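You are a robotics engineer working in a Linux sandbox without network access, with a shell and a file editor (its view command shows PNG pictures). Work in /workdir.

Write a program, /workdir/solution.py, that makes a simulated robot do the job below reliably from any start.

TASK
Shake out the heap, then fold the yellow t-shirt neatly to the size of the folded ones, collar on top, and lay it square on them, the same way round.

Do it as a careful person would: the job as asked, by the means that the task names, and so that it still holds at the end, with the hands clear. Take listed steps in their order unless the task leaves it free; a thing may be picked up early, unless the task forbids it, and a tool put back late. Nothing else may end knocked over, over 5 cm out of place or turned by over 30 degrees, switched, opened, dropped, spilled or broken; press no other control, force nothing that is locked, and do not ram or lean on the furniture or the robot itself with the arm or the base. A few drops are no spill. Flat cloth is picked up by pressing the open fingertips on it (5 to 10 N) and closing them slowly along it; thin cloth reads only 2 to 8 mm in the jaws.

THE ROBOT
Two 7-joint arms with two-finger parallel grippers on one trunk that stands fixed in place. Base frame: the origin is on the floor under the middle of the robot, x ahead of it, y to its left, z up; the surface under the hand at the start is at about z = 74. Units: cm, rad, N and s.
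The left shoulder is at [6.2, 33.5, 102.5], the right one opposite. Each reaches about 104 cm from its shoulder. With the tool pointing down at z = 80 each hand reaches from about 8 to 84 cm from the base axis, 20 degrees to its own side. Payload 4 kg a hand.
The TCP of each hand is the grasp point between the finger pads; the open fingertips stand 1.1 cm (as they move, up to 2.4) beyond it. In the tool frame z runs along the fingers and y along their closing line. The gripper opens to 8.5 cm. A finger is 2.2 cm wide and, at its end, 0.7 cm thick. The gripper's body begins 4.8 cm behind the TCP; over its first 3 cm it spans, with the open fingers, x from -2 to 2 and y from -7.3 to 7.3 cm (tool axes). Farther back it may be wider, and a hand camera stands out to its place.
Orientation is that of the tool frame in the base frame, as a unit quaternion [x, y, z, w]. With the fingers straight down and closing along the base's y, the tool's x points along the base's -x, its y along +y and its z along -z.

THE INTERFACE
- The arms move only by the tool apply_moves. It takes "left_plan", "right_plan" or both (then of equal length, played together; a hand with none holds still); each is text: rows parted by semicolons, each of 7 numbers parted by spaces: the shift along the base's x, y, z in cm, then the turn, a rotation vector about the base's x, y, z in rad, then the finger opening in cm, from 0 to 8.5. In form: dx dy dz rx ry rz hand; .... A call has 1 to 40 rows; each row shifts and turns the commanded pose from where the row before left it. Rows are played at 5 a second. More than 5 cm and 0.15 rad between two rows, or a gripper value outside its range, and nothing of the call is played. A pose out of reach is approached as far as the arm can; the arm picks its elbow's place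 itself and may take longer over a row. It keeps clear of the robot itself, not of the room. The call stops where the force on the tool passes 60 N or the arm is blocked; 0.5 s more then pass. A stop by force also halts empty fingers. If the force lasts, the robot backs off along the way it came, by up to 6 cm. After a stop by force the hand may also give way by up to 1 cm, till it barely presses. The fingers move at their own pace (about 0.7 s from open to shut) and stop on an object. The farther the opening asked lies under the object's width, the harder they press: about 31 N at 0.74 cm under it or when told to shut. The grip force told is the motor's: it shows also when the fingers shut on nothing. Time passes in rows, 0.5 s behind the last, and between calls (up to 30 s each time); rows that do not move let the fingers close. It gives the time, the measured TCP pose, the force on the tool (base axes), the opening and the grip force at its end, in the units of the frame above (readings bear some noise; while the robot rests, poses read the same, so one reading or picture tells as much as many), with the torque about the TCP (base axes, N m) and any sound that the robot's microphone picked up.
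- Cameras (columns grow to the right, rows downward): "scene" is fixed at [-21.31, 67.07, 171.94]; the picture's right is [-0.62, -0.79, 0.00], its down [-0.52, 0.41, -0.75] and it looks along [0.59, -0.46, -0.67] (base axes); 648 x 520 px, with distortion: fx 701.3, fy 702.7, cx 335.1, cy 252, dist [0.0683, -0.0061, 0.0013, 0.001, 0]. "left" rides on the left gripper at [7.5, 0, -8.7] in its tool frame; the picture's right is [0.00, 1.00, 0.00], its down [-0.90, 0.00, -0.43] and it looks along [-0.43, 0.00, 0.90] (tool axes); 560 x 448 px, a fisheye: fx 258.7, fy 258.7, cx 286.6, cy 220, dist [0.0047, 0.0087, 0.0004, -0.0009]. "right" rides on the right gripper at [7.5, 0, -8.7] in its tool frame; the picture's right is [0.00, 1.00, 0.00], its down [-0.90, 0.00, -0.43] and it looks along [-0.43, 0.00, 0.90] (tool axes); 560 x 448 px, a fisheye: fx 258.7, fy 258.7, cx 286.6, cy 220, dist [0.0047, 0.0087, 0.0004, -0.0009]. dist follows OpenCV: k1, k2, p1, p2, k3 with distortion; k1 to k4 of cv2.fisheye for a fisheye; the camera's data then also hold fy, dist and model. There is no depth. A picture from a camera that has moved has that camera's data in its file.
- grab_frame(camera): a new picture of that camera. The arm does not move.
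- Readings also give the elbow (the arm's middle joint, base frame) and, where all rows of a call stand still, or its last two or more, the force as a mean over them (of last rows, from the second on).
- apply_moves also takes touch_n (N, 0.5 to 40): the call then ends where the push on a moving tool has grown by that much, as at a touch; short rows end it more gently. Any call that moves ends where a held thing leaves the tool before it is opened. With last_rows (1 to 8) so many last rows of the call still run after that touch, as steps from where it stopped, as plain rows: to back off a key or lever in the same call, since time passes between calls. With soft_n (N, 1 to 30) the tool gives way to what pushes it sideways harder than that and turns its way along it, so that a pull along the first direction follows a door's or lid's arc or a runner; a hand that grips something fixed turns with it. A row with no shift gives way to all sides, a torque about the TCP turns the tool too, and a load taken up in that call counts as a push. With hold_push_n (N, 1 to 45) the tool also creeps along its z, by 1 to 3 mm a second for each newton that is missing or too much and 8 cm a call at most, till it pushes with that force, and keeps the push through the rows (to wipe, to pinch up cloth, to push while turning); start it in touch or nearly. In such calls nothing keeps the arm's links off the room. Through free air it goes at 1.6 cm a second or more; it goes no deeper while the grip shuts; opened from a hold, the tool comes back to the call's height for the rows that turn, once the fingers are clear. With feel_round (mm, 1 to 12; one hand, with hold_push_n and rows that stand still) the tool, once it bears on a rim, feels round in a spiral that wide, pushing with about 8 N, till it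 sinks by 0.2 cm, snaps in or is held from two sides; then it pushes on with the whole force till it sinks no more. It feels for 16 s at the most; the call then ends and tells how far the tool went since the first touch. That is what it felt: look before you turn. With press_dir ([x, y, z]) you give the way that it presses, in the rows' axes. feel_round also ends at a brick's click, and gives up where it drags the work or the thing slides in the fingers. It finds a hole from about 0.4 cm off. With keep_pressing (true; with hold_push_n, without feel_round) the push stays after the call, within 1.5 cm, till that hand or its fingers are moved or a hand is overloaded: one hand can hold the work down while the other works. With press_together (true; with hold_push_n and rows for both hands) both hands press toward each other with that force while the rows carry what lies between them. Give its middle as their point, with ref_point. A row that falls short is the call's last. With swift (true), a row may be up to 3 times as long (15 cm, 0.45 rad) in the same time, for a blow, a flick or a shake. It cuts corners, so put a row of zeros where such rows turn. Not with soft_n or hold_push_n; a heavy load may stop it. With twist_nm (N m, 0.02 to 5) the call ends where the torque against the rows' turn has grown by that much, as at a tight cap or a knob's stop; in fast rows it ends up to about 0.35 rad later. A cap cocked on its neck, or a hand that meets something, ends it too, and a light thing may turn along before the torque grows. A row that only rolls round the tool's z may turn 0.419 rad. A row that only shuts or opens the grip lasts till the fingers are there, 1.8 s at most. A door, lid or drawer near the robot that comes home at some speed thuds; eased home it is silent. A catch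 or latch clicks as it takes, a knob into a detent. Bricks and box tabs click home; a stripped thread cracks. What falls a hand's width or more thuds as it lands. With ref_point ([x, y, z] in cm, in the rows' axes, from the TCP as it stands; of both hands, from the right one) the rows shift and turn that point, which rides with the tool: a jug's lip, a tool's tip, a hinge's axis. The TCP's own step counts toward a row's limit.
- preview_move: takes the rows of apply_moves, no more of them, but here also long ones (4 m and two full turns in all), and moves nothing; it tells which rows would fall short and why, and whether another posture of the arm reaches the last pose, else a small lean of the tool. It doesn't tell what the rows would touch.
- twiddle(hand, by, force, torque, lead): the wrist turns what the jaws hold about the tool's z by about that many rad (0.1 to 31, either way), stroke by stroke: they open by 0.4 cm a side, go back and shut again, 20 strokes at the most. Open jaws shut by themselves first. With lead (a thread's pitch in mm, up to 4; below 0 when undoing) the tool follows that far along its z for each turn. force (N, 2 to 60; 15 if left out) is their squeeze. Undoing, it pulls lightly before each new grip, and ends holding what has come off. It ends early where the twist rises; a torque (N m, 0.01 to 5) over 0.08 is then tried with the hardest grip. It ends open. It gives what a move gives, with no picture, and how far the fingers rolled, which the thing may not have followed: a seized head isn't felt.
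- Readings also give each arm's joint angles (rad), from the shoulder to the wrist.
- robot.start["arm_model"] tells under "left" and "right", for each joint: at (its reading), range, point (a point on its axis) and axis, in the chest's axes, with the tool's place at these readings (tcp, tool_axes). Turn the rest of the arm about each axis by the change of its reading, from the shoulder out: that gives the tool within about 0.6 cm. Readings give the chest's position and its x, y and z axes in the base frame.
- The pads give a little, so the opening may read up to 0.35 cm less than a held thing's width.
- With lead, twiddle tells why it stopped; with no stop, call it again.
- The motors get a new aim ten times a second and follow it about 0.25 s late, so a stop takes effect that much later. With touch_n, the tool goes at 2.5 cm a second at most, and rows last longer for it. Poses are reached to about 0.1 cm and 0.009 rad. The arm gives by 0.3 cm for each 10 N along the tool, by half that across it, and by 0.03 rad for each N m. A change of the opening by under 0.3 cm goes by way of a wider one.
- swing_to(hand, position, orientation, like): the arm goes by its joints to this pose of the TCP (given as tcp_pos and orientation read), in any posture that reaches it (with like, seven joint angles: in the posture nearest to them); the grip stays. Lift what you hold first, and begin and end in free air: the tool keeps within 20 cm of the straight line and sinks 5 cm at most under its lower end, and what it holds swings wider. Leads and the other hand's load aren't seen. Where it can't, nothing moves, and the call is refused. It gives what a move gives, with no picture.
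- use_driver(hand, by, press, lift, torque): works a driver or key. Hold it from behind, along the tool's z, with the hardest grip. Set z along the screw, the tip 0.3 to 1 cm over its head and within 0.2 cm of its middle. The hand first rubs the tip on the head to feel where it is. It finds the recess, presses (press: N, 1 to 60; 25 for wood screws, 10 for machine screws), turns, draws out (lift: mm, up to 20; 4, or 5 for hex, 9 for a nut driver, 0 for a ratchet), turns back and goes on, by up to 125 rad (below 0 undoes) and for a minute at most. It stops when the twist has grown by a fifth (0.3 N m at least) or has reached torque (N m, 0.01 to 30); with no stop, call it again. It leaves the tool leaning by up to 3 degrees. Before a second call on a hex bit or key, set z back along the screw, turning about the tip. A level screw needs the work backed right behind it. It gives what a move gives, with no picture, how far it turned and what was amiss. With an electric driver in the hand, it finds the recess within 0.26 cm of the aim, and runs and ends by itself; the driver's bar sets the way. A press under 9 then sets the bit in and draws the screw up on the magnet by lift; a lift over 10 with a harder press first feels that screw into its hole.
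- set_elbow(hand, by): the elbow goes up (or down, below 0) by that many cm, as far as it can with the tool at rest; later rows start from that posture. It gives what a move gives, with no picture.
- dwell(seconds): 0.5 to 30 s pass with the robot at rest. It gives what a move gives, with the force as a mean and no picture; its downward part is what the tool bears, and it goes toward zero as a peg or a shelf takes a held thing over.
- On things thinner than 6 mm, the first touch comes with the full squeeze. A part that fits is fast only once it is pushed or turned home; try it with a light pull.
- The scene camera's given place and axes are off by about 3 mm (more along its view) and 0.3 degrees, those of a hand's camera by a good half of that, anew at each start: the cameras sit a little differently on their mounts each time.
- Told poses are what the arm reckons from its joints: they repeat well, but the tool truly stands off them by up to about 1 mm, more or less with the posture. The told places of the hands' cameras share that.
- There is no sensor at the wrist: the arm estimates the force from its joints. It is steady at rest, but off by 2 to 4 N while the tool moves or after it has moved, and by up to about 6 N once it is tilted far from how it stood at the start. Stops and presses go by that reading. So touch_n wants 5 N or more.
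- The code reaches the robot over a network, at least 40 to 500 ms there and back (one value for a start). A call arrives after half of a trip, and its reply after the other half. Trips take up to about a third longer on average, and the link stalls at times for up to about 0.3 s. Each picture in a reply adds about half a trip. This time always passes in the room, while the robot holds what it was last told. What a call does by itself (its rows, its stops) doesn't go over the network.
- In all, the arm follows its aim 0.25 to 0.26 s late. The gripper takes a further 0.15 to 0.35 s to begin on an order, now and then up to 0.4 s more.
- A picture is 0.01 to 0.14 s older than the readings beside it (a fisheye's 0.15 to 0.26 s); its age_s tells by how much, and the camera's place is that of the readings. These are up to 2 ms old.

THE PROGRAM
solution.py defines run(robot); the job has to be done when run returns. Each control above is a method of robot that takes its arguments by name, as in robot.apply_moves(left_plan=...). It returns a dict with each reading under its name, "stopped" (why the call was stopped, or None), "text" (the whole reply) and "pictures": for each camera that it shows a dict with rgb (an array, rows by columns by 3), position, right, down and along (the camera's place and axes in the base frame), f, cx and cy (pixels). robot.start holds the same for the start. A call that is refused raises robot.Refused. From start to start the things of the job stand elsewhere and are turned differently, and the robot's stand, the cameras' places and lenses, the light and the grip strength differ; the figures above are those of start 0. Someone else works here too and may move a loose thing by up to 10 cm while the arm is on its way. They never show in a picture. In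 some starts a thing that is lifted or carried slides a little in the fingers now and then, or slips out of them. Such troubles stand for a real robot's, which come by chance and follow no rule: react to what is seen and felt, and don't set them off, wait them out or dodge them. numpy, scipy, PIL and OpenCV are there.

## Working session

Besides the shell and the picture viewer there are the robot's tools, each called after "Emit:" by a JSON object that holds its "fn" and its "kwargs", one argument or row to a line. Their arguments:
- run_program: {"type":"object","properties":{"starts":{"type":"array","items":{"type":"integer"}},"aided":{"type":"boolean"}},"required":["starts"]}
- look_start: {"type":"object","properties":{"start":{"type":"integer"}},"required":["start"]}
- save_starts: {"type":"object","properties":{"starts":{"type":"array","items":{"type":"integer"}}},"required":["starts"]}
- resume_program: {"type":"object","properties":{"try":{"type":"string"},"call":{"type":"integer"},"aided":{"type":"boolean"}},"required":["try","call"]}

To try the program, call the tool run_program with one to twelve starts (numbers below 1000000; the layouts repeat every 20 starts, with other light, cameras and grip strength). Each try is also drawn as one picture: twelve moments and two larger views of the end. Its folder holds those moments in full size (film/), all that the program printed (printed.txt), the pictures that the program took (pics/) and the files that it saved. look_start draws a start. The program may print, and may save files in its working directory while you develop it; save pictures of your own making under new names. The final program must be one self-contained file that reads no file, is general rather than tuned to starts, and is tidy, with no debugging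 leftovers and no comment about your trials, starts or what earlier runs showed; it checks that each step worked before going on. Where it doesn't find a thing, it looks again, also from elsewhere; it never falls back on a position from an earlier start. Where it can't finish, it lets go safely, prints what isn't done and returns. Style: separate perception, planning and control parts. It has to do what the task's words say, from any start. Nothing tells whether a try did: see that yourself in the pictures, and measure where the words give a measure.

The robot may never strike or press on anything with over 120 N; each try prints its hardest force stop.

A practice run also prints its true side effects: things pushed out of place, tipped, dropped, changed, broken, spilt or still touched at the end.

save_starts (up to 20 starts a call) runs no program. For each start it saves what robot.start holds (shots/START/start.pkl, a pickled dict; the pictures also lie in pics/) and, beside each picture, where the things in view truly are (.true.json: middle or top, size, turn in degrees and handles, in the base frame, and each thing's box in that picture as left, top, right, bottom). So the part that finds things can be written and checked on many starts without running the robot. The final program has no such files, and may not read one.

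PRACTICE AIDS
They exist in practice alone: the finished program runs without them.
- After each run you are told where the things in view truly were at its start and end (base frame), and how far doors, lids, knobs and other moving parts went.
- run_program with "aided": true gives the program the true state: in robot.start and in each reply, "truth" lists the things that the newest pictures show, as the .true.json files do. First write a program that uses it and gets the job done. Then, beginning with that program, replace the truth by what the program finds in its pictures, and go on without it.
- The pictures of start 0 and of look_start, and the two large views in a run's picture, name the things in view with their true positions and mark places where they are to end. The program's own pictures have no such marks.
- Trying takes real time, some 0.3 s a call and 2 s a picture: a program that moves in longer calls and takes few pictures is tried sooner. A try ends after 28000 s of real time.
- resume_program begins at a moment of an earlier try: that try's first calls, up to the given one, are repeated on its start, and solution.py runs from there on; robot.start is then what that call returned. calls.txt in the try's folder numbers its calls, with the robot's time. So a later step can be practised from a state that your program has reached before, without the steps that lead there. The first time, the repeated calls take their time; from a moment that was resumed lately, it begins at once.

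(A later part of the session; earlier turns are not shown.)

```bash
cd /workdir; ls; ls dev runs; wc -l dev/*.py; cat dev/sol.py
```

```text
dev
pics
runs
shots
solution.py
start0
dev:
__pycache__
claim
core.py
ctl.py
ends.py
geo.py
harness.py
kin.py
lg.sh
mock.py
mont.py
pinches.py
sol.py

runs:
002_start2
003_start1
003_start2
003_start6
004_start0
004_start10
004_start14
004_start17
004_start2
004_start20
004_start22
004_start23
004_start25
004_start3
004_start30
004_start5
005_start0
005_start10
005_start14
005_start17
005_start2
005_start20
005_start22
005_start23
005_start25
005_start3
005_start30
005_start5
006_start0
006_start1
006_start12
006_start13
006_start16
006_start19
006_start2
006_start4
006_start6
006_start7
006_start8
006_start9
007_start12
007_start19
007_start26
007_start32
007_start39
007_start46
007_start52
007_start59
007_start6
007_start66
007_start72
007_start79
008_start19
009_start19
010_start19
011_start19
012_start19
013_start19
  171 dev/core.py
  130 dev/ctl.py
   17 dev/ends.py
   39 dev/geo.py
   48 dev/harness.py
   46 dev/kin.py
   29 dev/mock.py
   17 dev/mont.py
   14 dev/pinches.py
  708 dev/sol.py
 1219 total
"""Shake out a crumpled t-shirt, fold it and lay it on the pile of folded ones.

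Units are cm, N and degrees; positions are in the robot's base frame.
"""
import itertools
import math
from dataclasses import dataclass, field, replace

import cv2
import numpy as np
from scipy.optimize import least_squares
from scipy.spatial.transform import Rotation

OPT = {}
HANDS = ('left', 'right')
SIDE = {'left': 1, 'right': -1}
TABLE = 74.0


def note(*a):
    pass


# ------------------------------------------------------------------ geometry

def unit(v):
    return np.asarray(v, float) / max(np.linalg.norm(v), 1e-9)


def heading(degrees):
    return np.array([math.cos(math.radians(degrees)), math.sin(math.radians(degrees))])


def bearing(v):
    return math.degrees(math.atan2(v[1], v[0]))


def perp(v):
    return np.array([-v[1], v[0]])


def nearest_angle(angle, to, period=360):
    return angle + period * round((to - angle) / period)


@dataclass
class Frame:
    """Plane coordinates on a garment: u across it, v from the collar towards the hem."""
    origin: np.ndarray
    angle: float

    @property
    def v(self):
        return heading(self.angle)

    @property
    def u(self):
        return perp(self.v)

    def world(self, uv):
        uv = np.asarray(uv, float)
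        return self.origin + uv[..., :1] * self.u + uv[..., 1:] * self.v

    def local(self, xy):
        offset = np.asarray(xy) - self.origin
        return np.stack([offset @ self.u, offset @ self.v], -1)


# ---------------------------------------------------------------- perception

PX = 5                                   # pixels per cm in the views from above
X_RANGE, Y_RANGE = (14, 86), (-56, 66)


def to_xy(row, col):
    return np.stack([X_RANGE[1] - (np.asarray(row) + 0.5) / PX,
                     Y_RANGE[1] - (np.asarray(col) + 0.5) / PX], -1)


def to_pixel(xy):
    xy = np.asarray(xy, float)
    return np.stack([(Y_RANGE[1] - xy[..., 1]) * PX - 0.5, (X_RANGE[1] - xy[..., 0]) * PX - 0.5], -1)


GRID = to_xy(*np.mgrid[:(X_RANGE[1] - X_RANGE[0]) * PX, :(Y_RANGE[1] - Y_RANGE[0]) * PX])

BODY_HALF, SHIRT_LENGTH = 14.3, 39.0
HALF_OUTLINE = [(0, 0.9), (5, 0), (11.7, 4.7), (22, 11), (18, 16), (BODY_HALF, 16), (BODY_HALF, SHIRT_LENGTH)]
SHIRT_OUTLINE = np.array(HALF_OUTLINE + [(-u, v) for u, v in HALF_OUTLINE[:0:-1]])


def project(picture, points):
    """Pixels of base-frame points in a hand camera's fisheye picture."""
    offset = points - picture['position']
    x, y, z = (offset @ np.asarray(picture[axis]) for axis in ('right', 'down', 'along'))
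    radius = np.hypot(x, y) + 1e-9
    angle = np.arctan2(radius, z)
    scale = angle * np.polyval([*picture['dist'][3::-1], 1.0], angle ** 2) / radius
    pixels = np.stack([x * scale * picture['f'] + picture['cx'], y * scale * picture['fy'] + picture['cy']], -1)
    pixels[angle > 1.1] = -10
    return pixels.astype('f4')


def from_above(picture, z, grid=GRID):
    """The picture redrawn as a map of the level plane at height z."""
    pixels = project(picture, np.dstack([grid, np.broadcast_to(z, grid.shape[:2])]))
    return cv2.remap(picture['rgb'], pixels, None, cv2.INTER_LINEAR)


def disc(radius):
    return cv2.getStructuringElement(cv2.MORPH_ELLIPSE, (2 * radius + 1, 2 * radius + 1))


def contours(mask):
    return cv2.findContours(mask.astype('u1'), cv2.RETR_EXTERNAL, cv2.CHAIN_APPROX_NONE)[0]


def largest_patch(mask):
    patch = np.zeros(mask.shape, 'u1')
    if mask.any():
        cv2.drawContours(patch, [max(contours(mask), key=cv2.contourArea)], -1, 1, -1)
    return patch > 0


def outline_of(mask):
    points = max(contours(mask), key=len)[:, 0]
    return to_xy(points[:, 1], points[:, 0])


def sample(image, xy):
    pixels = to_pixel(xy).reshape(1, -1, 2).astype('f4')
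    return cv2.remap(image.astype('f4'), pixels, None, cv2.INTER_LINEAR)[0].reshape(np.shape(xy)[:-1])


def classify(view):
    """Masks of yellow cloth, pink cloth and the red print; colours are taken relative to the mat's."""
    red, green, blue = np.moveaxis(cv2.GaussianBlur(view, (0, 0), 0.8).astype('f4') + 4, -1, 0)
    warm, cool = np.log(red / green), np.log(blue / green)
    mat = (green > 70) & (warm < -0.05) & (cool < 0.03)
    warm, cool = warm - np.median(warm[mat]), cool - np.median(cool[mat])
    yellow = (warm - cool > 0.4) & (cool < -0.15) & (warm > 0.06) & (red > 35)
    glaring = (green > 240) & (red > 0.94 * green) & (np.minimum(red, green) - blue > 25)
    pink = (warm > 0.14) & (cool > -0.02) & (warm > cool) & (red > 90)
    return {'yellow': yellow | glaring, 'pink': pink, 'red': (warm > 0.62) & (cool > -0.3) & (red > 70)}


def cloth_mask(view, colour):
    masks = classify(view)
    red = masks['red']
    mask = cv2.morphologyEx((masks[colour] & (GRID[..., 0] > 21.3)).astype('u1'), cv2.MORPH_OPEN, disc(1))
    mask |= red & (cv2.dilate(mask, disc(10)) > 0)
    return largest_patch(cv2.morphologyEx(mask, cv2.MORPH_CLOSE, disc(2))), red


class Sight:
    """The largest piece of cloth of a colour, as both hand cameras see it from above at height z."""

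    def __init__(self, pictures, z, colour='yellow'):
        self.pictures, self.z = pictures, z
        self.views = [from_above(picture, z) for picture in pictures]
        masks, reds = zip(*(cloth_mask(view, colour) for view in self.views))
        self.mask = largest_patch(np.all(masks, 0))
        self.area = self.mask.sum() / PX ** 2
        self.prints = [GRID[red & mask] for red, mask in zip(reds, masks)]
        self.print_area = max(map(len, self.prints)) / PX ** 2
        self.points = GRID[self.mask]
        self.outline = outline_of(self.mask) if self.area else self.points


def best_placement(mask, shapes):
    """Frame at which weighted polygons (u, v) cover the mask best, and the cover's weight in cm^2."""
    scale, half = 2, 60
    small = cv2.resize(mask.astype('f4'), None, fx=scale / PX, fy=scale / PX, interpolation=cv2.INTER_AREA)
    small = cv2.copyMakeBorder(small, half, half, half, half, cv2.BORDER_CONSTANT)
    middle = np.array([0, shapes[0][0][:, 1].mean()])
    best, best_score = None, -np.inf
    for angle in range(0, 360, 3):
        frame = Frame(np.zeros(2), angle)
        kernel = np.zeros((2 * half + 1, 2 * half + 1), 'f4')
        for polygon, weight in shapes:
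            corners = half - frame.world(polygon - middle)[:, ::-1] * scale
            cv2.fillPoly(kernel, [np.round(corners * 16).astype('i4')], weight, shift=4)
        _, score, _, (col, row) = cv2.minMaxLoc(cv2.matchTemplate(small, kernel, cv2.TM_CCORR))
        if score > best_score:
            centre = np.array([X_RANGE[1] - (row + 0.5) / scale, Y_RANGE[1] - (col + 0.5) / scale])
            best, best_score = Frame(centre - frame.world(middle), angle), score
    return best, best_score / scale ** 2


def rectangle(u0, u1, v0, v1):
    return np.array([(u0, v0), (u1, v0), (u1, v1), (u0, v1)], float)


def find_hem(sight):
    """Frame at the middle of the hem, and which share of the lower body's edge lies in place."""
    w = BODY_HALF
    frame, _ = best_placement(sight.mask, [(rectangle(-w - 2.5, w + 2.5, -17, 2.5), -1.0),
                                           (rectangle(-w, w, -17, 0), 1.0),
                                           (rectangle(-w + 2.5, w - 2.5, -17, -2.5), 0.05)])
    edge = [(u, 0) for u in np.arange(-w, w, 0.5)] + [(s * w, -v) for s in (1, -1) for v in np.arange(0, 17, 0.5)]
    gaps = np.linalg.norm(frame.world(edge)[:, None] - sight.outline, axis=2).min(1)
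    return frame, np.mean(gaps < 1.3)


def find_flat_shirt(sight):
    """Frame at the top of the collar, and the overlap of the mask with a flat shirt there."""
    frame, _ = best_placement(sight.mask, [(SHIRT_OUTLINE, 1.0)])
    for _ in range(3):
        u, v = frame.local(sight.outline).T
        sides = [(abs(u - s * BODY_HALF) < 2.5) & (v > 19) & (v < 34) for s in (1, -1)]
        collar = (abs(u) < 7) & (v < 15)
        if min(on.sum() for on in (*sides, collar)) < 30:
            break
        slope, offset = np.mean([np.polyfit(v[on], u[on], 1) for on in sides], 0)
        frame = Frame(frame.world([offset, np.percentile(v[collar], 8)]), frame.angle + math.degrees(math.atan(slope)))
    ideal = np.zeros(sight.mask.shape, 'u1')
    cv2.fillPoly(ideal, [np.round(to_pixel(frame.world(SHIRT_OUTLINE))).astype('i4')], 1)
    return frame, (sight.mask & (ideal > 0)).sum() / (sight.mask | (ideal > 0)).sum()


def find_box(outline, angle, span=12):
    """The rectangle that follows an outline best: a frame at its middle, and its width and length."""
    fits = []
    for turn in np.arange(angle - span, angle + span + 0.1, 0.5):
        frame = Frame(np.zeros(2), turn)
        points = frame.local(outline)
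        edges = np.r_[np.percentile(points, 8, 0), np.percentile(points, 92, 0)]
        for _ in range(3):
            gaps = np.abs(np.tile(points, 2) - edges)
            for i in np.unique(gaps.argmin(1)):
                edges[i] = np.median(points[gaps.argmin(1) == i, i % 2])
        box = Frame(frame.world((edges[:2] + edges[2:]) / 2), turn)
        fits.append((np.minimum(gaps.min(1), 1.0).mean(), box, edges[2:] - edges[:2]))
    return min(fits, key=lambda fit: fit[0])[1:]


def extent(frame, points):
    local = frame.local(points)
    return local.min(0), local.max(0)


def print_height(sight):
    """Height of the print, from where the two cameras see its middle."""
    (a, b), (p, q) = [np.asarray(picture['position']) for picture in sight.pictures], [np.r_[xy.mean(0), sight.z] for xy in sight.prints]
    along = np.linalg.lstsq(np.c_[p - a, b - q], b - a, rcond=None)[0]
    return (a + along[0] * (p - a))[2]


@dataclass
class Folded:
    """A folded shirt: a frame at its middle, its width and length, and the height of its top."""
    frame: Frame
    size: np.ndarray
    z: float


def find_folded(pictures, colour):
    """A folded shirt that lies face up; its print is nearer to the fold than to the collar."""
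    sight = Sight(pictures, TABLE + 4, colour)
    if min(map(len, sight.prints)) < 3 * PX ** 2:
        return None
    top = print_height(sight)
    sight = Sight(pictures, top - 1, colour)
    frame, _ = find_box(sight.outline, bearing(sight.prints[0].mean(0) - sight.points.mean(0)), 40)
    low, high = extent(frame, sight.outline)
    return Folded(Frame(frame.world((low + high) / 2), frame.angle), high - low, top)


@dataclass
class Corner:
    point: np.ndarray
    outward: np.ndarray
    bluntness: float                     # share of a disc around it that is cloth


def find_corners(sight, radius=4.0):
    """Where the outline juts out, sharpest first."""
    kernel = disc(int(radius * PX)).astype('f4')
    cover = sample(cv2.filter2D(sight.mask.astype('f4'), -1, kernel / kernel.sum()), sight.outline)
    corners = []
    for i in np.argsort(cover):
        point = sight.outline[i]
        if cover[i] < 0.46 and all(np.linalg.norm(point - other.point) > 6 for other in corners):
            near = sight.points[np.linalg.norm(sight.points - point, axis=1) < radius]
            corners.append(Corner(point, unit(point - near.mean(0)), cover[i]))
    return corners


# ------------------------------------------------------------------ planning

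def finger_reach(opening):
    """How far the fingertips stand beyond the TCP; they swing out as they close."""
    return math.sqrt(5.715 ** 2 - (opening / 2 - 0.5) ** 2) - 3.21


TIP = finger_reach(0)
UPPER_ARM, FOREARM, HAND_LENGTH = 42.1, 31.4, 33.4
SHOULDER = {hand: np.array([6.2, 33.3 * SIDE[hand], 102.5]) for hand in HANDS}


@dataclass
class Pose:
    """Place of the shut fingertips, the hand's turn about the vertical, and the way the fingers lean."""
    tip: np.ndarray
    yaw: float
    lean: np.ndarray = (0.0, 0.0)

    def __post_init__(self):
        self.tip, self.lean = np.array(self.tip, float), np.array(self.lean, float)

    def axes(self):
        tilt = cv2.Rodrigues(np.radians([self.lean[1], -self.lean[0], 0.0]))[0]
        c, s = heading(self.yaw)
        return tilt @ np.array([[-c, -s, 0], [-s, c, 0], [0, 0, -1]])

    def tcp(self):
        return self.tip - TIP * self.axes()[:, 2]

    def shifted(self, xy=(0, 0), z=0.0):
        return replace(self, tip=self.tip + [*xy, z])

    def towards(self, other, share):
        return Pose(self.tip + share * (other.tip - self.tip), self.yaw + share * (other.yaw - self.yaw),
                    self.lean + share * (other.lean - self.lean))


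def middle_yaw(hand, xy):
    """The yaw at which the wrist can roll equally far both ways."""
    return bearing(np.asarray(xy)[:2] - SHOULDER[hand][:2]) - 180


# Balls that fill a hand: place in the tool's axes from the fingertips, and radius.
HAND_BALLS = np.array([(0, 0, -2, 1.5), (0, 3, -7.5, 3), (0, -3, -7.5, 3), (0, 0, -13, 4.5), (0, 0, -20, 4.5),
                       (0, 0, -27, 4.5), (7.5, 0, -11, 3), (6, 0, -19, 3.5)])


def arm_shape(hand, pose):
    """Balls (x, y, z, radius) along an arm with its elbow up, and how far it is beyond its limits."""
    axes, shoulder = pose.axes(), SHOULDER[hand]
    wrist = pose.tip - HAND_LENGTH * axes[:, 2]
    span = np.linalg.norm(wrist - shoulder)
    along = (wrist - shoulder) / span
    inner = min((UPPER_ARM ** 2 - FOREARM ** 2 + span ** 2) / (2 * span), UPPER_ARM)
    elbow = shoulder + inner * along + math.sqrt(UPPER_ARM ** 2 - inner ** 2) * unit([0, 0, 1] - along[2] * along)
    bend = math.degrees(math.acos(np.clip(unit(wrist - elbow) @ axes[:, 2], -1, 1)))
    links = np.c_[np.r_[np.linspace(shoulder, elbow, 7)[:-1], np.linspace(elbow, wrist, 6)], np.full(12, 7.0)]
    balls = np.c_[pose.tip + HAND_BALLS[:, :3] @ axes.T, HAND_BALLS[:, 3]]
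    roll = abs(pose.yaw - middle_yaw(hand, wrist))
    excess = [span - 68, 30 - span, (bend - 102) / 3, (roll - 140) / 5, TABLE + 2 - (balls[1:, 2] - balls[1:, 3]).min()]
    return np.vstack([balls, links]), np.maximum(excess, 0)


def strain(poses):
< truncated lines 446-502 >
...nd, pose in poses.items():
            roll = pose.yaw - middle_yaw(hand, pose.tip)
            cost += (max(abs(roll), abs(roll + turn)) / 130) ** 4
        options.append((cost, poses))
    return min(options, key=lambda option: option[0])


def pair_poses(start, middle, direction, span, z, lean=(0, 0)):
    """Both hands span apart about a middle, the left one in that direction; the wrists turn along."""
    turn = direction - nearest_angle(bearing(start['left'].tip - start['right'].tip), 90)
    return {hand: Pose([*(middle + SIDE[hand] * span / 2 * heading(direction)), z], start[hand].yaw + turn, lean)
            for hand in HANDS}


# ------------------------------------------------------------------- control

class Setback(Exception):
    """A step didn't work; the hands have to let go and look again."""


class Arms:
    def __init__(self, robot):
        self.robot, self.reading = robot, robot.start
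        self.grip = {hand: min(8.5, max(0.0, self.reading[hand + '_opening'])) for hand in HANDS}

    def pose(self, hand):
        axes = Rotation.from_quat(self.reading[hand + '_orientation']).as_matrix()
        tip = self.reading[hand + '_tcp_pos'] + TIP * axes[:, 2]
        lean = unit(axes[:2, 2]) * math.degrees(math.acos(np.clip(-axes[2, 2], -1, 1)))
        yaw = -bearing(Pose(tip, 0, lean).axes().T @ axes[:, 0])
        roll = -SIDE[hand] * math.degrees(self.reading[hand + '_joint angles'][6])
        return Pose(tip, nearest_angle(yaw, middle_yaw(hand, tip) + roll), lean)

    def poses(self, hands=HANDS):
        return {hand: self.pose(hand) for hand in hands}

    def play(self, rows, **options):
        plans = {hand + '_plan': '; '.join(' '.join(f'{value:.4f}' for value in row) for row in plan)
                 for hand, plan in rows.items()}
        self.reading = self.robot.apply_moves(**plans, **options)
        self.grip.update({hand: plan[-1][6] for hand, plan in rows.items()})
        return self.reading['stopped']

    def follow(self, path, step=4.8, grip=None, **options):
        """Move through a list of {hand: pose}; step is the length of a row."""
        if step > 5:
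            options['swift'] = True
        turn = 17 if step > 5 else 8
        chain = [self.poses(path[0])]
        for goal in path:
            start = chain[-1]
            count = max(max(np.linalg.norm(goal[h].tcp() - start[h].tcp()) / step,
                            math.hypot(goal[h].yaw - start[h].yaw, *(goal[h].lean - start[h].lean)) / turn) for h in goal)
            count = max(1, math.ceil(count))
            chain += [{h: start[h].towards(goal[h], (i + 1) / count) for h in goal} for i in range(count)]
        rows = {hand: [[*(b[hand].tcp() - a[hand].tcp()),
                        *Rotation.from_matrix(b[hand].axes() @ a[hand].axes().T).as_rotvec(),
                        self.grip[hand] if grip is None else grip] for a, b in zip(chain, chain[1:])]
                for hand in path[0]}
        for first in range(0, len(chain) - 1, 40):
            if self.play({hand: plan[first:first + 40] for hand, plan in rows.items()}, **options):
                break
        return max(np.linalg.norm(self.pose(hand).tip - goal.tip) for hand, goal in path[-1].items())

    def move(self, path, tolerance=1.5, **options):
        miss = self.follow(path, **options)
        if miss > tolerance:
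            raise Setback(f'the arms stopped {miss:.0f} cm short: {self.reading["stopped"]}')

    def holds(self, hand):
        return self.reading[hand + '_opening'] > 0.08

    def check_hold(self, hands):
        if not all(map(self.holds, hands)):
            raise Setback('the cloth is not in the fingers')

    def pinch(self, grasps, poses, push=7):
        """Press the open fingertips on the cloth and shut them along it."""
        opening = max(grasp.opening for grasp in grasps.values())

        def above(height):
            return {hand: pose.shifted(z=height + finger_reach(opening) - TIP
                                       + 1.1 * math.sin(math.radians(np.linalg.norm(pose.lean))))
                    for hand, pose in poses.items()}

        self.move([above(13)], step=11, grip=opening)
        self.move([above(1.5), above(0.15)], step=3.9)
        self.play({hand: [[0] * 6 + [opening]] * 4 for hand in grasps}, hold_push_n=push)
        rows = {}
        for hand, grasp in grasps.items():
            widths = np.linspace(opening, 0, 4)
            sink = np.clip((push - self.reading[hand + '_force'][2]) * 0.03, -0.2, 0.2)
            rows[hand] = [[*(grasp.slide / 3 * grasp.closing), finger_reach(b) - finger_reach(a) - sink * (a == opening),
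                           0, 0, 0, b] for a, b in zip(widths, widths[1:])] + [[0] * 7]
        self.play(rows)
        for _ in range(2):
            slack = [hand for hand in grasps if self.reading[hand + '_finger_force'] < 18]
            if slack:
                self.play({hand: [[0] * 6 + [max(self.reading[hand + '_opening'] + 0.1, 0.45)], [0] * 7, [0] * 7]
                           for hand in slack})

    def let_go(self, hands, away=(0, 0), opening=3.0, rise=11.0):
        self.play({hand: [[0, 0, 0.2, 0, 0, 0, opening]] + [[0, 0, 0, 0, 0, 0, opening]] * 2 for hand in hands})
        poses = self.poses(hands)
        self.follow([{hand: pose.shifted(away, z) for hand, pose in poses.items()} for z in (0.8, rise)])

    def shake(self, hands, stroke, times=2):
        there, back = [*stroke, 0, 0, 0, 0], [*-np.asarray(stroke), 0, 0, 0, 0]
        self.play({hand: [there, back, [0] * 7] * times for hand in hands}, swift=True)

    def look(self, centre=(46, 16), height=44.0, z=TABLE + 0.4):
        return Sight(self.pictures(centre, height), z)

    def pictures(self, centre, height):
        poses = {hand: Pose([centre[0] + 2, centre[1] + 14 * SIDE[hand], TABLE + height], -180) for hand in HANDS}
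        poses = eased(poses)[0]
        now = self.poses()
        halfway = eased({hand: now[hand].towards(poses[hand], 0.5) for hand in HANDS})[0]
        self.move([halfway, poses], step=11, grip=8.5)
        return [self.robot.grab_frame(camera=hand)['pictures'][hand] for hand in HANDS]


# ----------------------------------------------------------------------- job

def ease_path(path):
    return [eased(poses)[0] for poses in path]


def by_side(first, second):
    """Share two things with a point between the hands."""
    return dict(zip(HANDS, sorted((first, second), key=lambda thing: -thing.point @ heading(100))))


def hang_by_one(arms, corner):
    """Lift the shirt by one corner, shake it and draw it out along the table."""
    hand = 'left' if corner.point[1] > 8 else 'right'
    grasps = {hand: corner_grasp(corner)}
    other = HANDS[hand == 'left']
    arms.move([{other: Pose([40, 45 * SIDE[other] + 5, 112], -180)}], step=11)
    arms.pinch(grasps, grasp_poses(grasps)[1])
    yaw = arms.pose(hand).yaw
    start, end = ([46, -2], [46, 42]) if hand == 'left' else ([42, 34], [46, -3])
    arms.move(ease_path([{hand: Pose([*corner.point, 100], yaw)}, {hand: Pose([44, 15, 128], yaw)}]), tolerance=4)
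    arms.check_hold([hand])
    arms.shake([hand], (0, 0, -13))
    arms.move(ease_path([{hand: Pose([*start, 123], yaw)}, {hand: Pose([*(np.add(start, end) / 2), 99], yaw)},
                         {hand: Pose([*end, 76], yaw)}]), tolerance=4)
    arms.let_go([hand], opening=4)


def hang_by_two(arms, corners):
    """Lift the shirt by two corners, stretch and shake it, and draw it out towards the robot."""
    direction = nearest_angle(bearing(corners['left'].point - corners['right'].point), 90)
    options = []
    for turns in itertools.product((0, 90), repeat=2):
        grasps = {hand: corner_grasp(corners[hand], turn) for hand, turn in zip(HANDS, turns)}
        cost, poses = grasp_poses(grasps, 95 - direction)
        options.append((cost + 0.3 * np.count_nonzero(turns), grasps, poses))
    cost, grasps, poses = min(options, key=lambda option: option[0])
    note('two', cost)
    arms.pinch(grasps, poses)
    start = arms.poses()
    middle, span = (start['left'].tip + start['right'].tip)[:2] / 2, np.linalg.norm(start['left'].tip - start['right'].tip)
    centre = np.array([48, 17])
    arms.move(ease_path([pair_poses(start, middle, direction, span - 1, 90),
                         pair_poses(start, (middle + centre) / 2, (direction + 95) / 2, span - 1, 108),
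                         pair_poses(start, centre, 95, span - 1, 119)]), tolerance=4)
    arms.check_hold(HANDS)
    wide = {hand: pose.shifted(SIDE[hand] * max(47 - span, 2) / 2 * heading(95)) for hand, pose in arms.poses().items()}
    arms.follow([wide], step=1.0, touch_n=5)
    span = np.linalg.norm(arms.pose('left').tip - arms.pose('right').tip) - 2.5
    note('span', span + 2.5)
    arms.move(ease_path([pair_poses(start, centre, 95, span, 119)]), tolerance=4)
    arms.shake(HANDS, (0, 0, -12))
    arms.check_hold(HANDS)
    arms.move(ease_path([pair_poses(start, np.array([x, 17]), 95, span, z) for x, z in ((66, 113), (49, 95), (31, 76))]),
              tolerance=4)
    arms.let_go(HANDS, opening=4)
    return Frame(np.array([31, 17]), 5)


def lay_by_hem(arms, sight, hem, face_up):
    """Lift the shirt by the corners of its hem and lay it on its face, the hem to the right."""
    local = hem.local(sight.outline)
    grasps = []
    for s in (1, -1):
        u, v = local[np.argmax(local @ [s, 1] - 100 * (np.linalg.norm(local - [s * BODY_HALF, 0], axis=1) > 5))]
        if OPT.get('hem', 0) == 0:
            grasps.append(edge_grasp(hem.world([u, v - 1.3]), s * hem.u, OPT.get('bite', 2.2)))
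        else:
            grasps.append(edge_grasp(hem.world([u - s * 1.3, v]), hem.v, OPT.get('bite', 2.2)))
    grasps = by_side(*grasps)
    direction = nearest_angle(bearing(grasps['left'].point - grasps['right'].point), 90)
    left_on_u = (grasps['left'].point - hem.origin) @ hem.u > 0
    final = 0 if left_on_u != face_up else 180
    cost, poses = grasp_poses(grasps, final - direction)
    note('hem', cost, direction, final)
    arms.pinch(grasps, poses)
    start = arms.poses()
    middle, span = (start['left'].tip + start['right'].tip)[:2] / 2, np.linalg.norm(start['left'].tip - start['right'].tip)
    over = np.array([47, 33])
    lift = [pair_poses(start, middle + share * (over - middle), direction + turn * (final - direction), span, z)
            for share, turn, z in ((0.15, 0, 90), (0.4, 0.1, 108), (0.6, 0.4, 117), (0.8, 0.7, 118), (1, 1, 118))]
    arms.move(ease_path(lift), tolerance=4)
    arms.check_hold(HANDS)
    arms.shake(HANDS, (0, 0, -6), 1)
    lay = [pair_poses(start, np.array([47, y]), final, span, z) for y, z in ((37, 114), (25, 101), (12, 87), (4, 78.5), (-1, 75))]
    arms.move(ease_path(lay), tolerance=2)
    arms.check_hold(HANDS)
    arms.let_go(HANDS, away=(0, -1.5))


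def recover(arms):
    holding = [hand for hand in HANDS if arms.grip[hand] == 0 and arms.holds(hand)]
    if holding:
        poses = arms.poses(holding)
        arms.follow(ease_path([{hand: pose.shifted(z=min(0, 80 - pose.tip[2])) for hand, pose in poses.items()}]))
    arms.let_go(HANDS, opening=5)


def spread(arms, rounds=7):
    held = None
    for step in range(rounds):
        try:
            sight = arms.look()
            corners = find_corners(sight)
            hem, fit = find_hem(sight)
            shirt, overlap = find_flat_shirt(sight)
            note('see', round(sight.area), 'print', sight.print_area, 'hem', round(fit, 2), 'flat', round(overlap, 2), shirt)
            face_up = sight.print_area > 2
            if overlap > 0.85 and not face_up and abs(nearest_angle(shirt.angle, -90) + 90) < 8:
                return sight, shirt
            length = max(np.linalg.norm(a.point - b.point) for a in corners for b in corners)
            if fit > 0.85 and sight.area > 650:
                lay_by_hem(arms, sight, hem, face_up)
                held = None
            elif length < 28:
                hang_by_one(arms, corners[0])
                held = None
            else:
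                pairs = [(a, b) for a, b in itertools.combinations(corners, 2) if np.linalg.norm(a.point - b.point) > 18]

                def merit(pair):
                    depth = [held.local(corner.point)[1] for corner in pair] if held else [0, 0]
                    return (np.linalg.norm(pair[0].point - pair[1].point) * (0.3 if held else 1) + 0.8 * max(depth)
                            - 60 * (pair[0].bluntness + pair[1].bluntness))
                held = hang_by_two(arms, by_side(*max(pairs, key=merit)))
        except Setback as setback:
            note('setback', setback)
            recover(arms)
    return arms.look(), None


def arc_path(start, ends, rise, count=8):
    """Half circles from the poses to the end points, flattened to a share of their height."""
    path = []
    for angle in np.linspace(0, math.pi, count + 1)[1:]:
        path.append({hand: pose.towards(Pose(ends[hand], pose.yaw), (1 - math.cos(angle)) / 2).shifted(
            z=rise * np.linalg.norm(ends[hand][:2] - pose.tip[:2]) / 2 * math.sin(angle)) for hand, pose in start.items()})
    return [{hand: replace(pose, lean=(0, 0)) for hand, pose in poses.items()} for poses in path]


def fold_side(arms, sight, shirt, side, line):
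    """Turn the sleeve and the side of the body in, about the line u = side * line."""
    local, edge = shirt.local(sight.points) * [side, 1], shirt.local(sight.outline) * [side, 1]
    upper = local[local[:, 1] < 24]
    sleeve = upper[upper[:, 0] > upper[:, 0].max() - 3, 1].mean()
    hem = np.percentile(local[local[:, 0] > 10, 1], 99.5) - 2
    grasps, ends = {}, {}
    for hand, v, z in (('left', sleeve, 1.3), ('right', hem, 1.0)):
        u = edge[abs(edge[:, 1] - v) < 0.8, 0].max()
        grasps[hand] = edge_grasp(shirt.world([side * u, v]), side * shirt.u)
        ends[hand] = np.r_[shirt.world([side * (2 * line - u + 2.3), v]), TABLE + z]
    arms.pinch(grasps, grasp_poses(grasps)[1])
    arms.check_hold(HANDS)
    arms.move(ease_path(arc_path(arms.poses(), ends, 0.8)))
    arms.let_go(HANDS, away=-1.5 * side * shirt.u)


def fold_in_half(arms, sight, strip, length):
    """Carry the hem up to the shoulders."""
    edge = strip.local(sight.outline)
    grasps, ends = {}, {}
    for hand in HANDS:
        u = SIDE[hand] * 6.3
        v = edge[abs(edge[:, 0] - u) < 1, 1].max()
        grasps[hand] = edge_grasp(strip.world([u, v]), strip.v, 2.5, 3.5)
        ends[hand] = np.r_[strip.world([u, 2 * length - v + 3.5]), TABLE + 1.6]
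    arms.pinch(grasps, grasp_poses(grasps)[1])
    arms.check_hold(HANDS)
    arms.move(ease_path(arc_path(arms.poses(), ends, 0.7)))
    arms.let_go(HANDS, away=-1.5 * strip.v)


def top_frame(sight, angle):
    """Frame at the top of the collar of a partly folded shirt, and the shirt's width and length."""
    box, size = find_box(sight.outline, angle)
    top = extent(box, sight.outline)[0][1]
    return Frame(box.world([0, top]), box.angle), np.array([size[0], size[1] / 2 - top])
```

```bash
cd /workdir; cat runs/011_start19/solution.py; cat dev/harness.py dev/mock.py dev/mont.py dev/ends.py dev/lg.sh
```

```text
import sys
sys.path.insert(0,'/workdir/dev')
from harness import *
from sol import *
A=np.array
def run(robot):
    k=claim(); bite,w=[(3.2,4),(2.2,3),(4.4,5.2)][k%3]; log('variant',k)
    R=Proxy(robot); R.start=R.dwell(seconds=.5); arms=Arms(R)
    pile=Folded(Frame(A([45.8,-27.9]),195),A([17.8,19.6]),78.05)
    try:
        sight=Sight([R.grab_frame(camera=h)['pictures'][h] for h in HANDS],TABLE+1); B,size=top_frame(sight,-90); log('bundle',B,size)
        L=size[1]; P=pile.frame; turn=nearest_angle(P.angle-B.angle-180,90)
        edge=B.local(sight.outline)
        grasps={h:edge_grasp(B.world([SIDE[h]*6.6,edge[abs(edge[:,0]-SIDE[h]*6.6)<1,1].max()]),heading(B.angle-(12 if h=='left' else 0)),bite,w) for h in HANDS}
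        yaws={h:nearest_angle(bearing(g.closing)-90,-190,180) for h,g in grasps.items()}
        leans={'left':14*heading(yaws['left']),'right':-20*heading(yaws['right'])}
        poses={h:Pose([*g.point,TABLE],yaws[h],leans[h]) for h,g in grasps.items()}
        arms.pinch(grasps,poses,push=9); hands=HANDS; arms.check_hold(HANDS)
        start=arms.poses(hands); hang=L-1.5
        F=Frame(B.world([0,L-bite+.6]),B.angle)
        def at(c,share,z,lean=(0,0)):
            G=Frame(A(c,float),B.angle+share*turn)
            return {h:Pose([*G.world([F.local(p.tip[:2])[0]+.15*SIDE[h],0]),z],p.yaw+share*turn,lean) for h,p in start.items()}
        on=lambda s,z,lean=0: at(P.world([0,-s]),1,pile.z+z,-lean*P.v)
        mid=B.world([0,L/2]); H=pile.size[1]/2+.2
        path=[at((F.origin+mid)/2,0,TABLE+10),at(mid,0,TABLE+hang+4),at([52,5],.5,pile.z+hang+5),on(16,hang+4)]
        lay=[on(15,hang-2),on(5,hang-7),on(-4,6),on(-H+3,2.2),on(-H+2,1.3)]; away=1.5*P.v
        arms.move(ease_path(path),tolerance=3); arms.check_hold(hands)
        arms.move(ease_path(lay),step=3)
        arms.let_go(hands,away=away,opening=3.5)
    except Setback as e:
        log('SETBACK',e); recover(arms)
    Sight(arms.pictures(pile.frame.origin+[0,4],36),pile.z+1)
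import sys, os, time, inspect, pickle
import numpy as np, cv2
sys.path.insert(0,'/workdir/dev')
import sol
LOG=open('log.txt','a'); T0=time.time()
def log(*a): print(f'[{time.time()-T0:5.0f}]',*a,file=LOG,flush=True)
sol.note=lambda *a: log('>>>',*a)
np.set_printoptions(precision=1,suppress=True)
import re
START=int(re.search(r'start(\d+)',os.getcwd())[1]) if 'start' in os.getcwd() else -1
def claim():
    for i in range(99):
        try: os.mkdir(f'/workdir/dev/claim/{i}'); return i
        except FileExistsError: pass
OPT_ALL=False
class Proxy:
    def __init__(s,r): s.r=r; s.start=r.start; s.Refused=r.Refused; s.n=0; s.truth=r.start.get('truth')
    def __getattr__(s,name):
        def call(**kw):
            l=getattr(s.r,name)(**kw); s.n+=1
            if name=='preview_move': log('PREVIEW',l if OPT_ALL else l['text']); s.n-=0; return l
            if name=='grab_frame':
                if 'truth' in l: s.truth=l['truth']
                for t in l.get('truth',[]):
                    if 'yellow' in t['name'] and kw['camera']=='left': log('   truth',*[t[k] for k in ('centre','top_z','corners','own_corners','neck')])
                return l
            who='/'.join(f.function for f in inspect.stack()[1:6] if f.function not in('play','follow','move','run','<module>','call'))[:34]
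            hs=[h for h in sol.HANDS if h+'_plan' in kw] or sol.HANDS
            a=sol.Arms.__new__(sol.Arms); a.reading=l
            d=[]
            if 'left_tcp_pos' in l:
              for h in hs:
                p=a.pose(h); d.append(f"{h[0]}:{p.tip} y{p.yaw:.0f} ln{p.lean.round().astype(int)} F{np.array(l[h+'_force']).round().astype(int)} o{l[h+'_opening']} g{l[h+'_finger_force']:.0f} e{np.array(l[h+'_elbow']).round().astype(int)} q{l[h+'_joint angles'][0]:.1f},{l[h+'_joint angles'][6]:.1f}")
            log(f"#{s.n} t={l.get('t',0):.1f} {who}",*d,('STOP '+l['stopped']) if l['stopped'] else '')
            extra=[x for x in l['text'].split('\n') if not x.startswith(('t:','left_','right_','chest','left joints','right joints','stops so far'))]
            if any(extra) and not l['stopped']: log('   TEXT',extra)
            return l
        return call
N=[0]
_init=sol.Sight.__init__
def init(s,pictures,z,*a,**k):
    _init(s,pictures,z,*a,**k)
    pickle.dump((pictures,z),open(f'sight{N[0]:02d}.pkl','wb'))
    c,r=sol.to_pixel(s.points.mean(0) if s.area else [46,16]).astype(int)
    vs=[v.copy() for v in s.views]
    cv2.drawContours(vs[1],sol.contours(s.mask),-1,(255,0,255),1)
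    cv2.imwrite(f'top{N[0]:02d}.png',np.hstack([np.pad(v,((200,200),(200,200),(0,0)))[r+70:r+330,c+70:c+330] for v in vs])[...,::-1]); log('sight',N[0]); N[0]+=1
sol.Sight.__init__=init
import pickle, numpy as np, math, copy
from scipy.spatial.transform import Rotation as R
import sol
class Mock:
    class Refused(Exception): pass
    def __init__(s,pics):
        s.start=pickle.load(open('/workdir/shots/6/start.pkl','rb')); s.start.setdefault('truth',[]); s.r=copy.deepcopy({k:v for k,v in s.start.items() if k!='pictures'}); s.pics=pics; s.i=0
        s.r.update(stopped=None,text='')
    def apply_moves(s,swift=False,**kw):
        r=s.r=dict(s.r); n=0
        for h in sol.HANDS:
            if h+'_plan' not in kw: continue
            rows=np.array([[float(x) for x in w.split()] for w in kw[h+'_plan'].split(';')]); k=3 if swift else 1; n=len(rows)
            assert len(rows)<=40 and rows.shape[1]==7 and (rows[:,6]>=0).all() and (rows[:,6]<=8.5).all()
            assert np.linalg.norm(rows[:,:3],axis=1).max()<=5*k and np.linalg.norm(rows[:,3:6],axis=1).max()<=.15*k,rows
            q=R.from_quat(r[h+'_orientation']); p=np.array(r[h+'_tcp_pos'],float); j=list(r[h+'_joint angles'])
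            for w in rows:
                a=sol.middle_yaw(h,p); p=p+w[:3]; q=R.from_rotvec(w[3:6])*q
                j[6]-=sol.SIDE[h]*(w[5]-math.radians(sol.middle_yaw(h,p)-a))
            r[h+'_tcp_pos']=p.tolist(); r[h+'_orientation']=q.as_quat().tolist(); r[h+'_joint angles']=j
            r[h+'_opening']=max(.3,rows[-1,6]); r[h+'_finger_force']=30*(rows[-1,6]==0); r[h+'_force']=[0,0,7]
        r['t']+=n*.2+.7
        return r
    def dwell(s,**k): return s.r
    set_elbow=dwell
    def grab_frame(s,camera):
        P=s.pics[min(s.i//2,len(s.pics)-1)]; s.i+=1
        return dict(s.r,pictures={camera:P[camera=='right']})
def sight(run,n): return pickle.load(open(f'/workdir/runs/{run}/sight{n:02d}.pkl','rb'))[0]
import cv2, numpy as np, glob, sys, re
def key(f): return [int(x) for x in re.findall(r'\d+',f)]
def tile(f,half=0,size=None,crop=0):
    im=cv2.imread(f)
    if half is not None: w=im.shape[1]//2; im=im[:,half*w:(half+1)*w].copy()
    if crop: im=im[crop:-crop,crop:-crop].copy()
    if size: im=cv2.resize(im,(size,size),interpolation=cv2.INTER_AREA if size<im.shape[0] else cv2.INTER_CUBIC)
    cv2.putText(im,re.search(r'start(\d+)',f)[1]+' '+f.split('/')[-1][3:-4],(3,12),0,0.4,(0,0,255),1); return im
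def mont(pats,cols=6,out='/tmp/a.png',**kw):
    ims=[tile(f,**kw) for p in pats for f in sorted(glob.glob(p),key=key)]
    while len(ims)%cols: ims.append(ims[0]*0)
    cv2.imwrite(out,np.vstack([np.hstack(ims[i:i+cols]) for i in range(0,len(ims),cols)]))
def table(run,sel=slice(None),out='/tmp/a.png',only=None,**kw):
    ds=[d for d in sorted(glob.glob(f'/workdir/runs/{run}*'),key=key) if only is None or key(d)[1] in only]
    cols=[[tile(f,**kw) for f in sorted(glob.glob(d+'/top*.png'))[sel]] for d in ds]; cols=[c for c in cols if c]
    n=max(map(len,cols)); z=cols[0][0]*0
    cv2.imwrite(out,np.hstack([np.vstack(c+[z]*(n-len(c))) for c in cols]))
import sys,glob,pickle,json,cv2,numpy as np,re
sys.path.insert(0,'/workdir/dev'); import sol
def truth(st):
    return [t for t in json.load(open(sorted(glob.glob(f'/workdir/shots/{st%20}/pics/*scene*.true.json'))[0]))['things'] if 'pink' in t['name']][0]
def end(d,n=300,which=(0,1)):
    st=int(re.search(r'start(\d+)',d)[1]); T=truth(st); P,_=pickle.load(open(sorted(glob.glob(d+'/sight*.pkl'))[-1],'rb'))
    F=sol.Frame(np.array(T['centre'][:2]),T['yaw']+270); k=n/32; uv=(np.mgrid[:n,:n][::-1].transpose(1,2,0)-n/2)/k; out=[]
    for i in which:
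        v=sol.from_above(P[i],79,F.world(uv))[...,::-1].copy()
        for m,c in((0,(255,0,0)),(2.5,(0,0,255))): cv2.rectangle(v,(int(n/2-(9+m)*k),int(n/2-(9.95+m)*k)),(int(n/2+(9+m)*k),int(n/2+(9.95+m)*k)),c,1)
        cv2.putText(v,d.split('/')[-1].replace('start',''),(3,12),0,.4,(0,0,0),1); out.append(v)
    return out
if __name__=='__main__':
    ds=[d for r in sys.argv[1:] for d in sorted(glob.glob(f'/workdir/runs/{r}*'),key=lambda d:int(d.split('start')[-1]))]
    ims=[v for d in ds for v in end(d,which=(0,1) if len(ds)<=3 else (1,))]
    while len(ims)>6 and len(ims)%6: ims.append(ims[0]*0)
    cv2.imwrite('/tmp/a.png',np.vstack([np.hstack(ims[i:i+6]) for i in range(0,len(ims),6)]))
#!/bin/bash
cut -c8-${1:-250} | sed -e 's/ e\[[^]]*\]//g' -e 's/  */ /g' -e 's/\[ /[/g' -e 's/ \]/]/g' -e 's/np.float64//g' -e 's/array//g' -e 's/\(\.[0-9][0-9]\)[0-9]*/\1/g'
```

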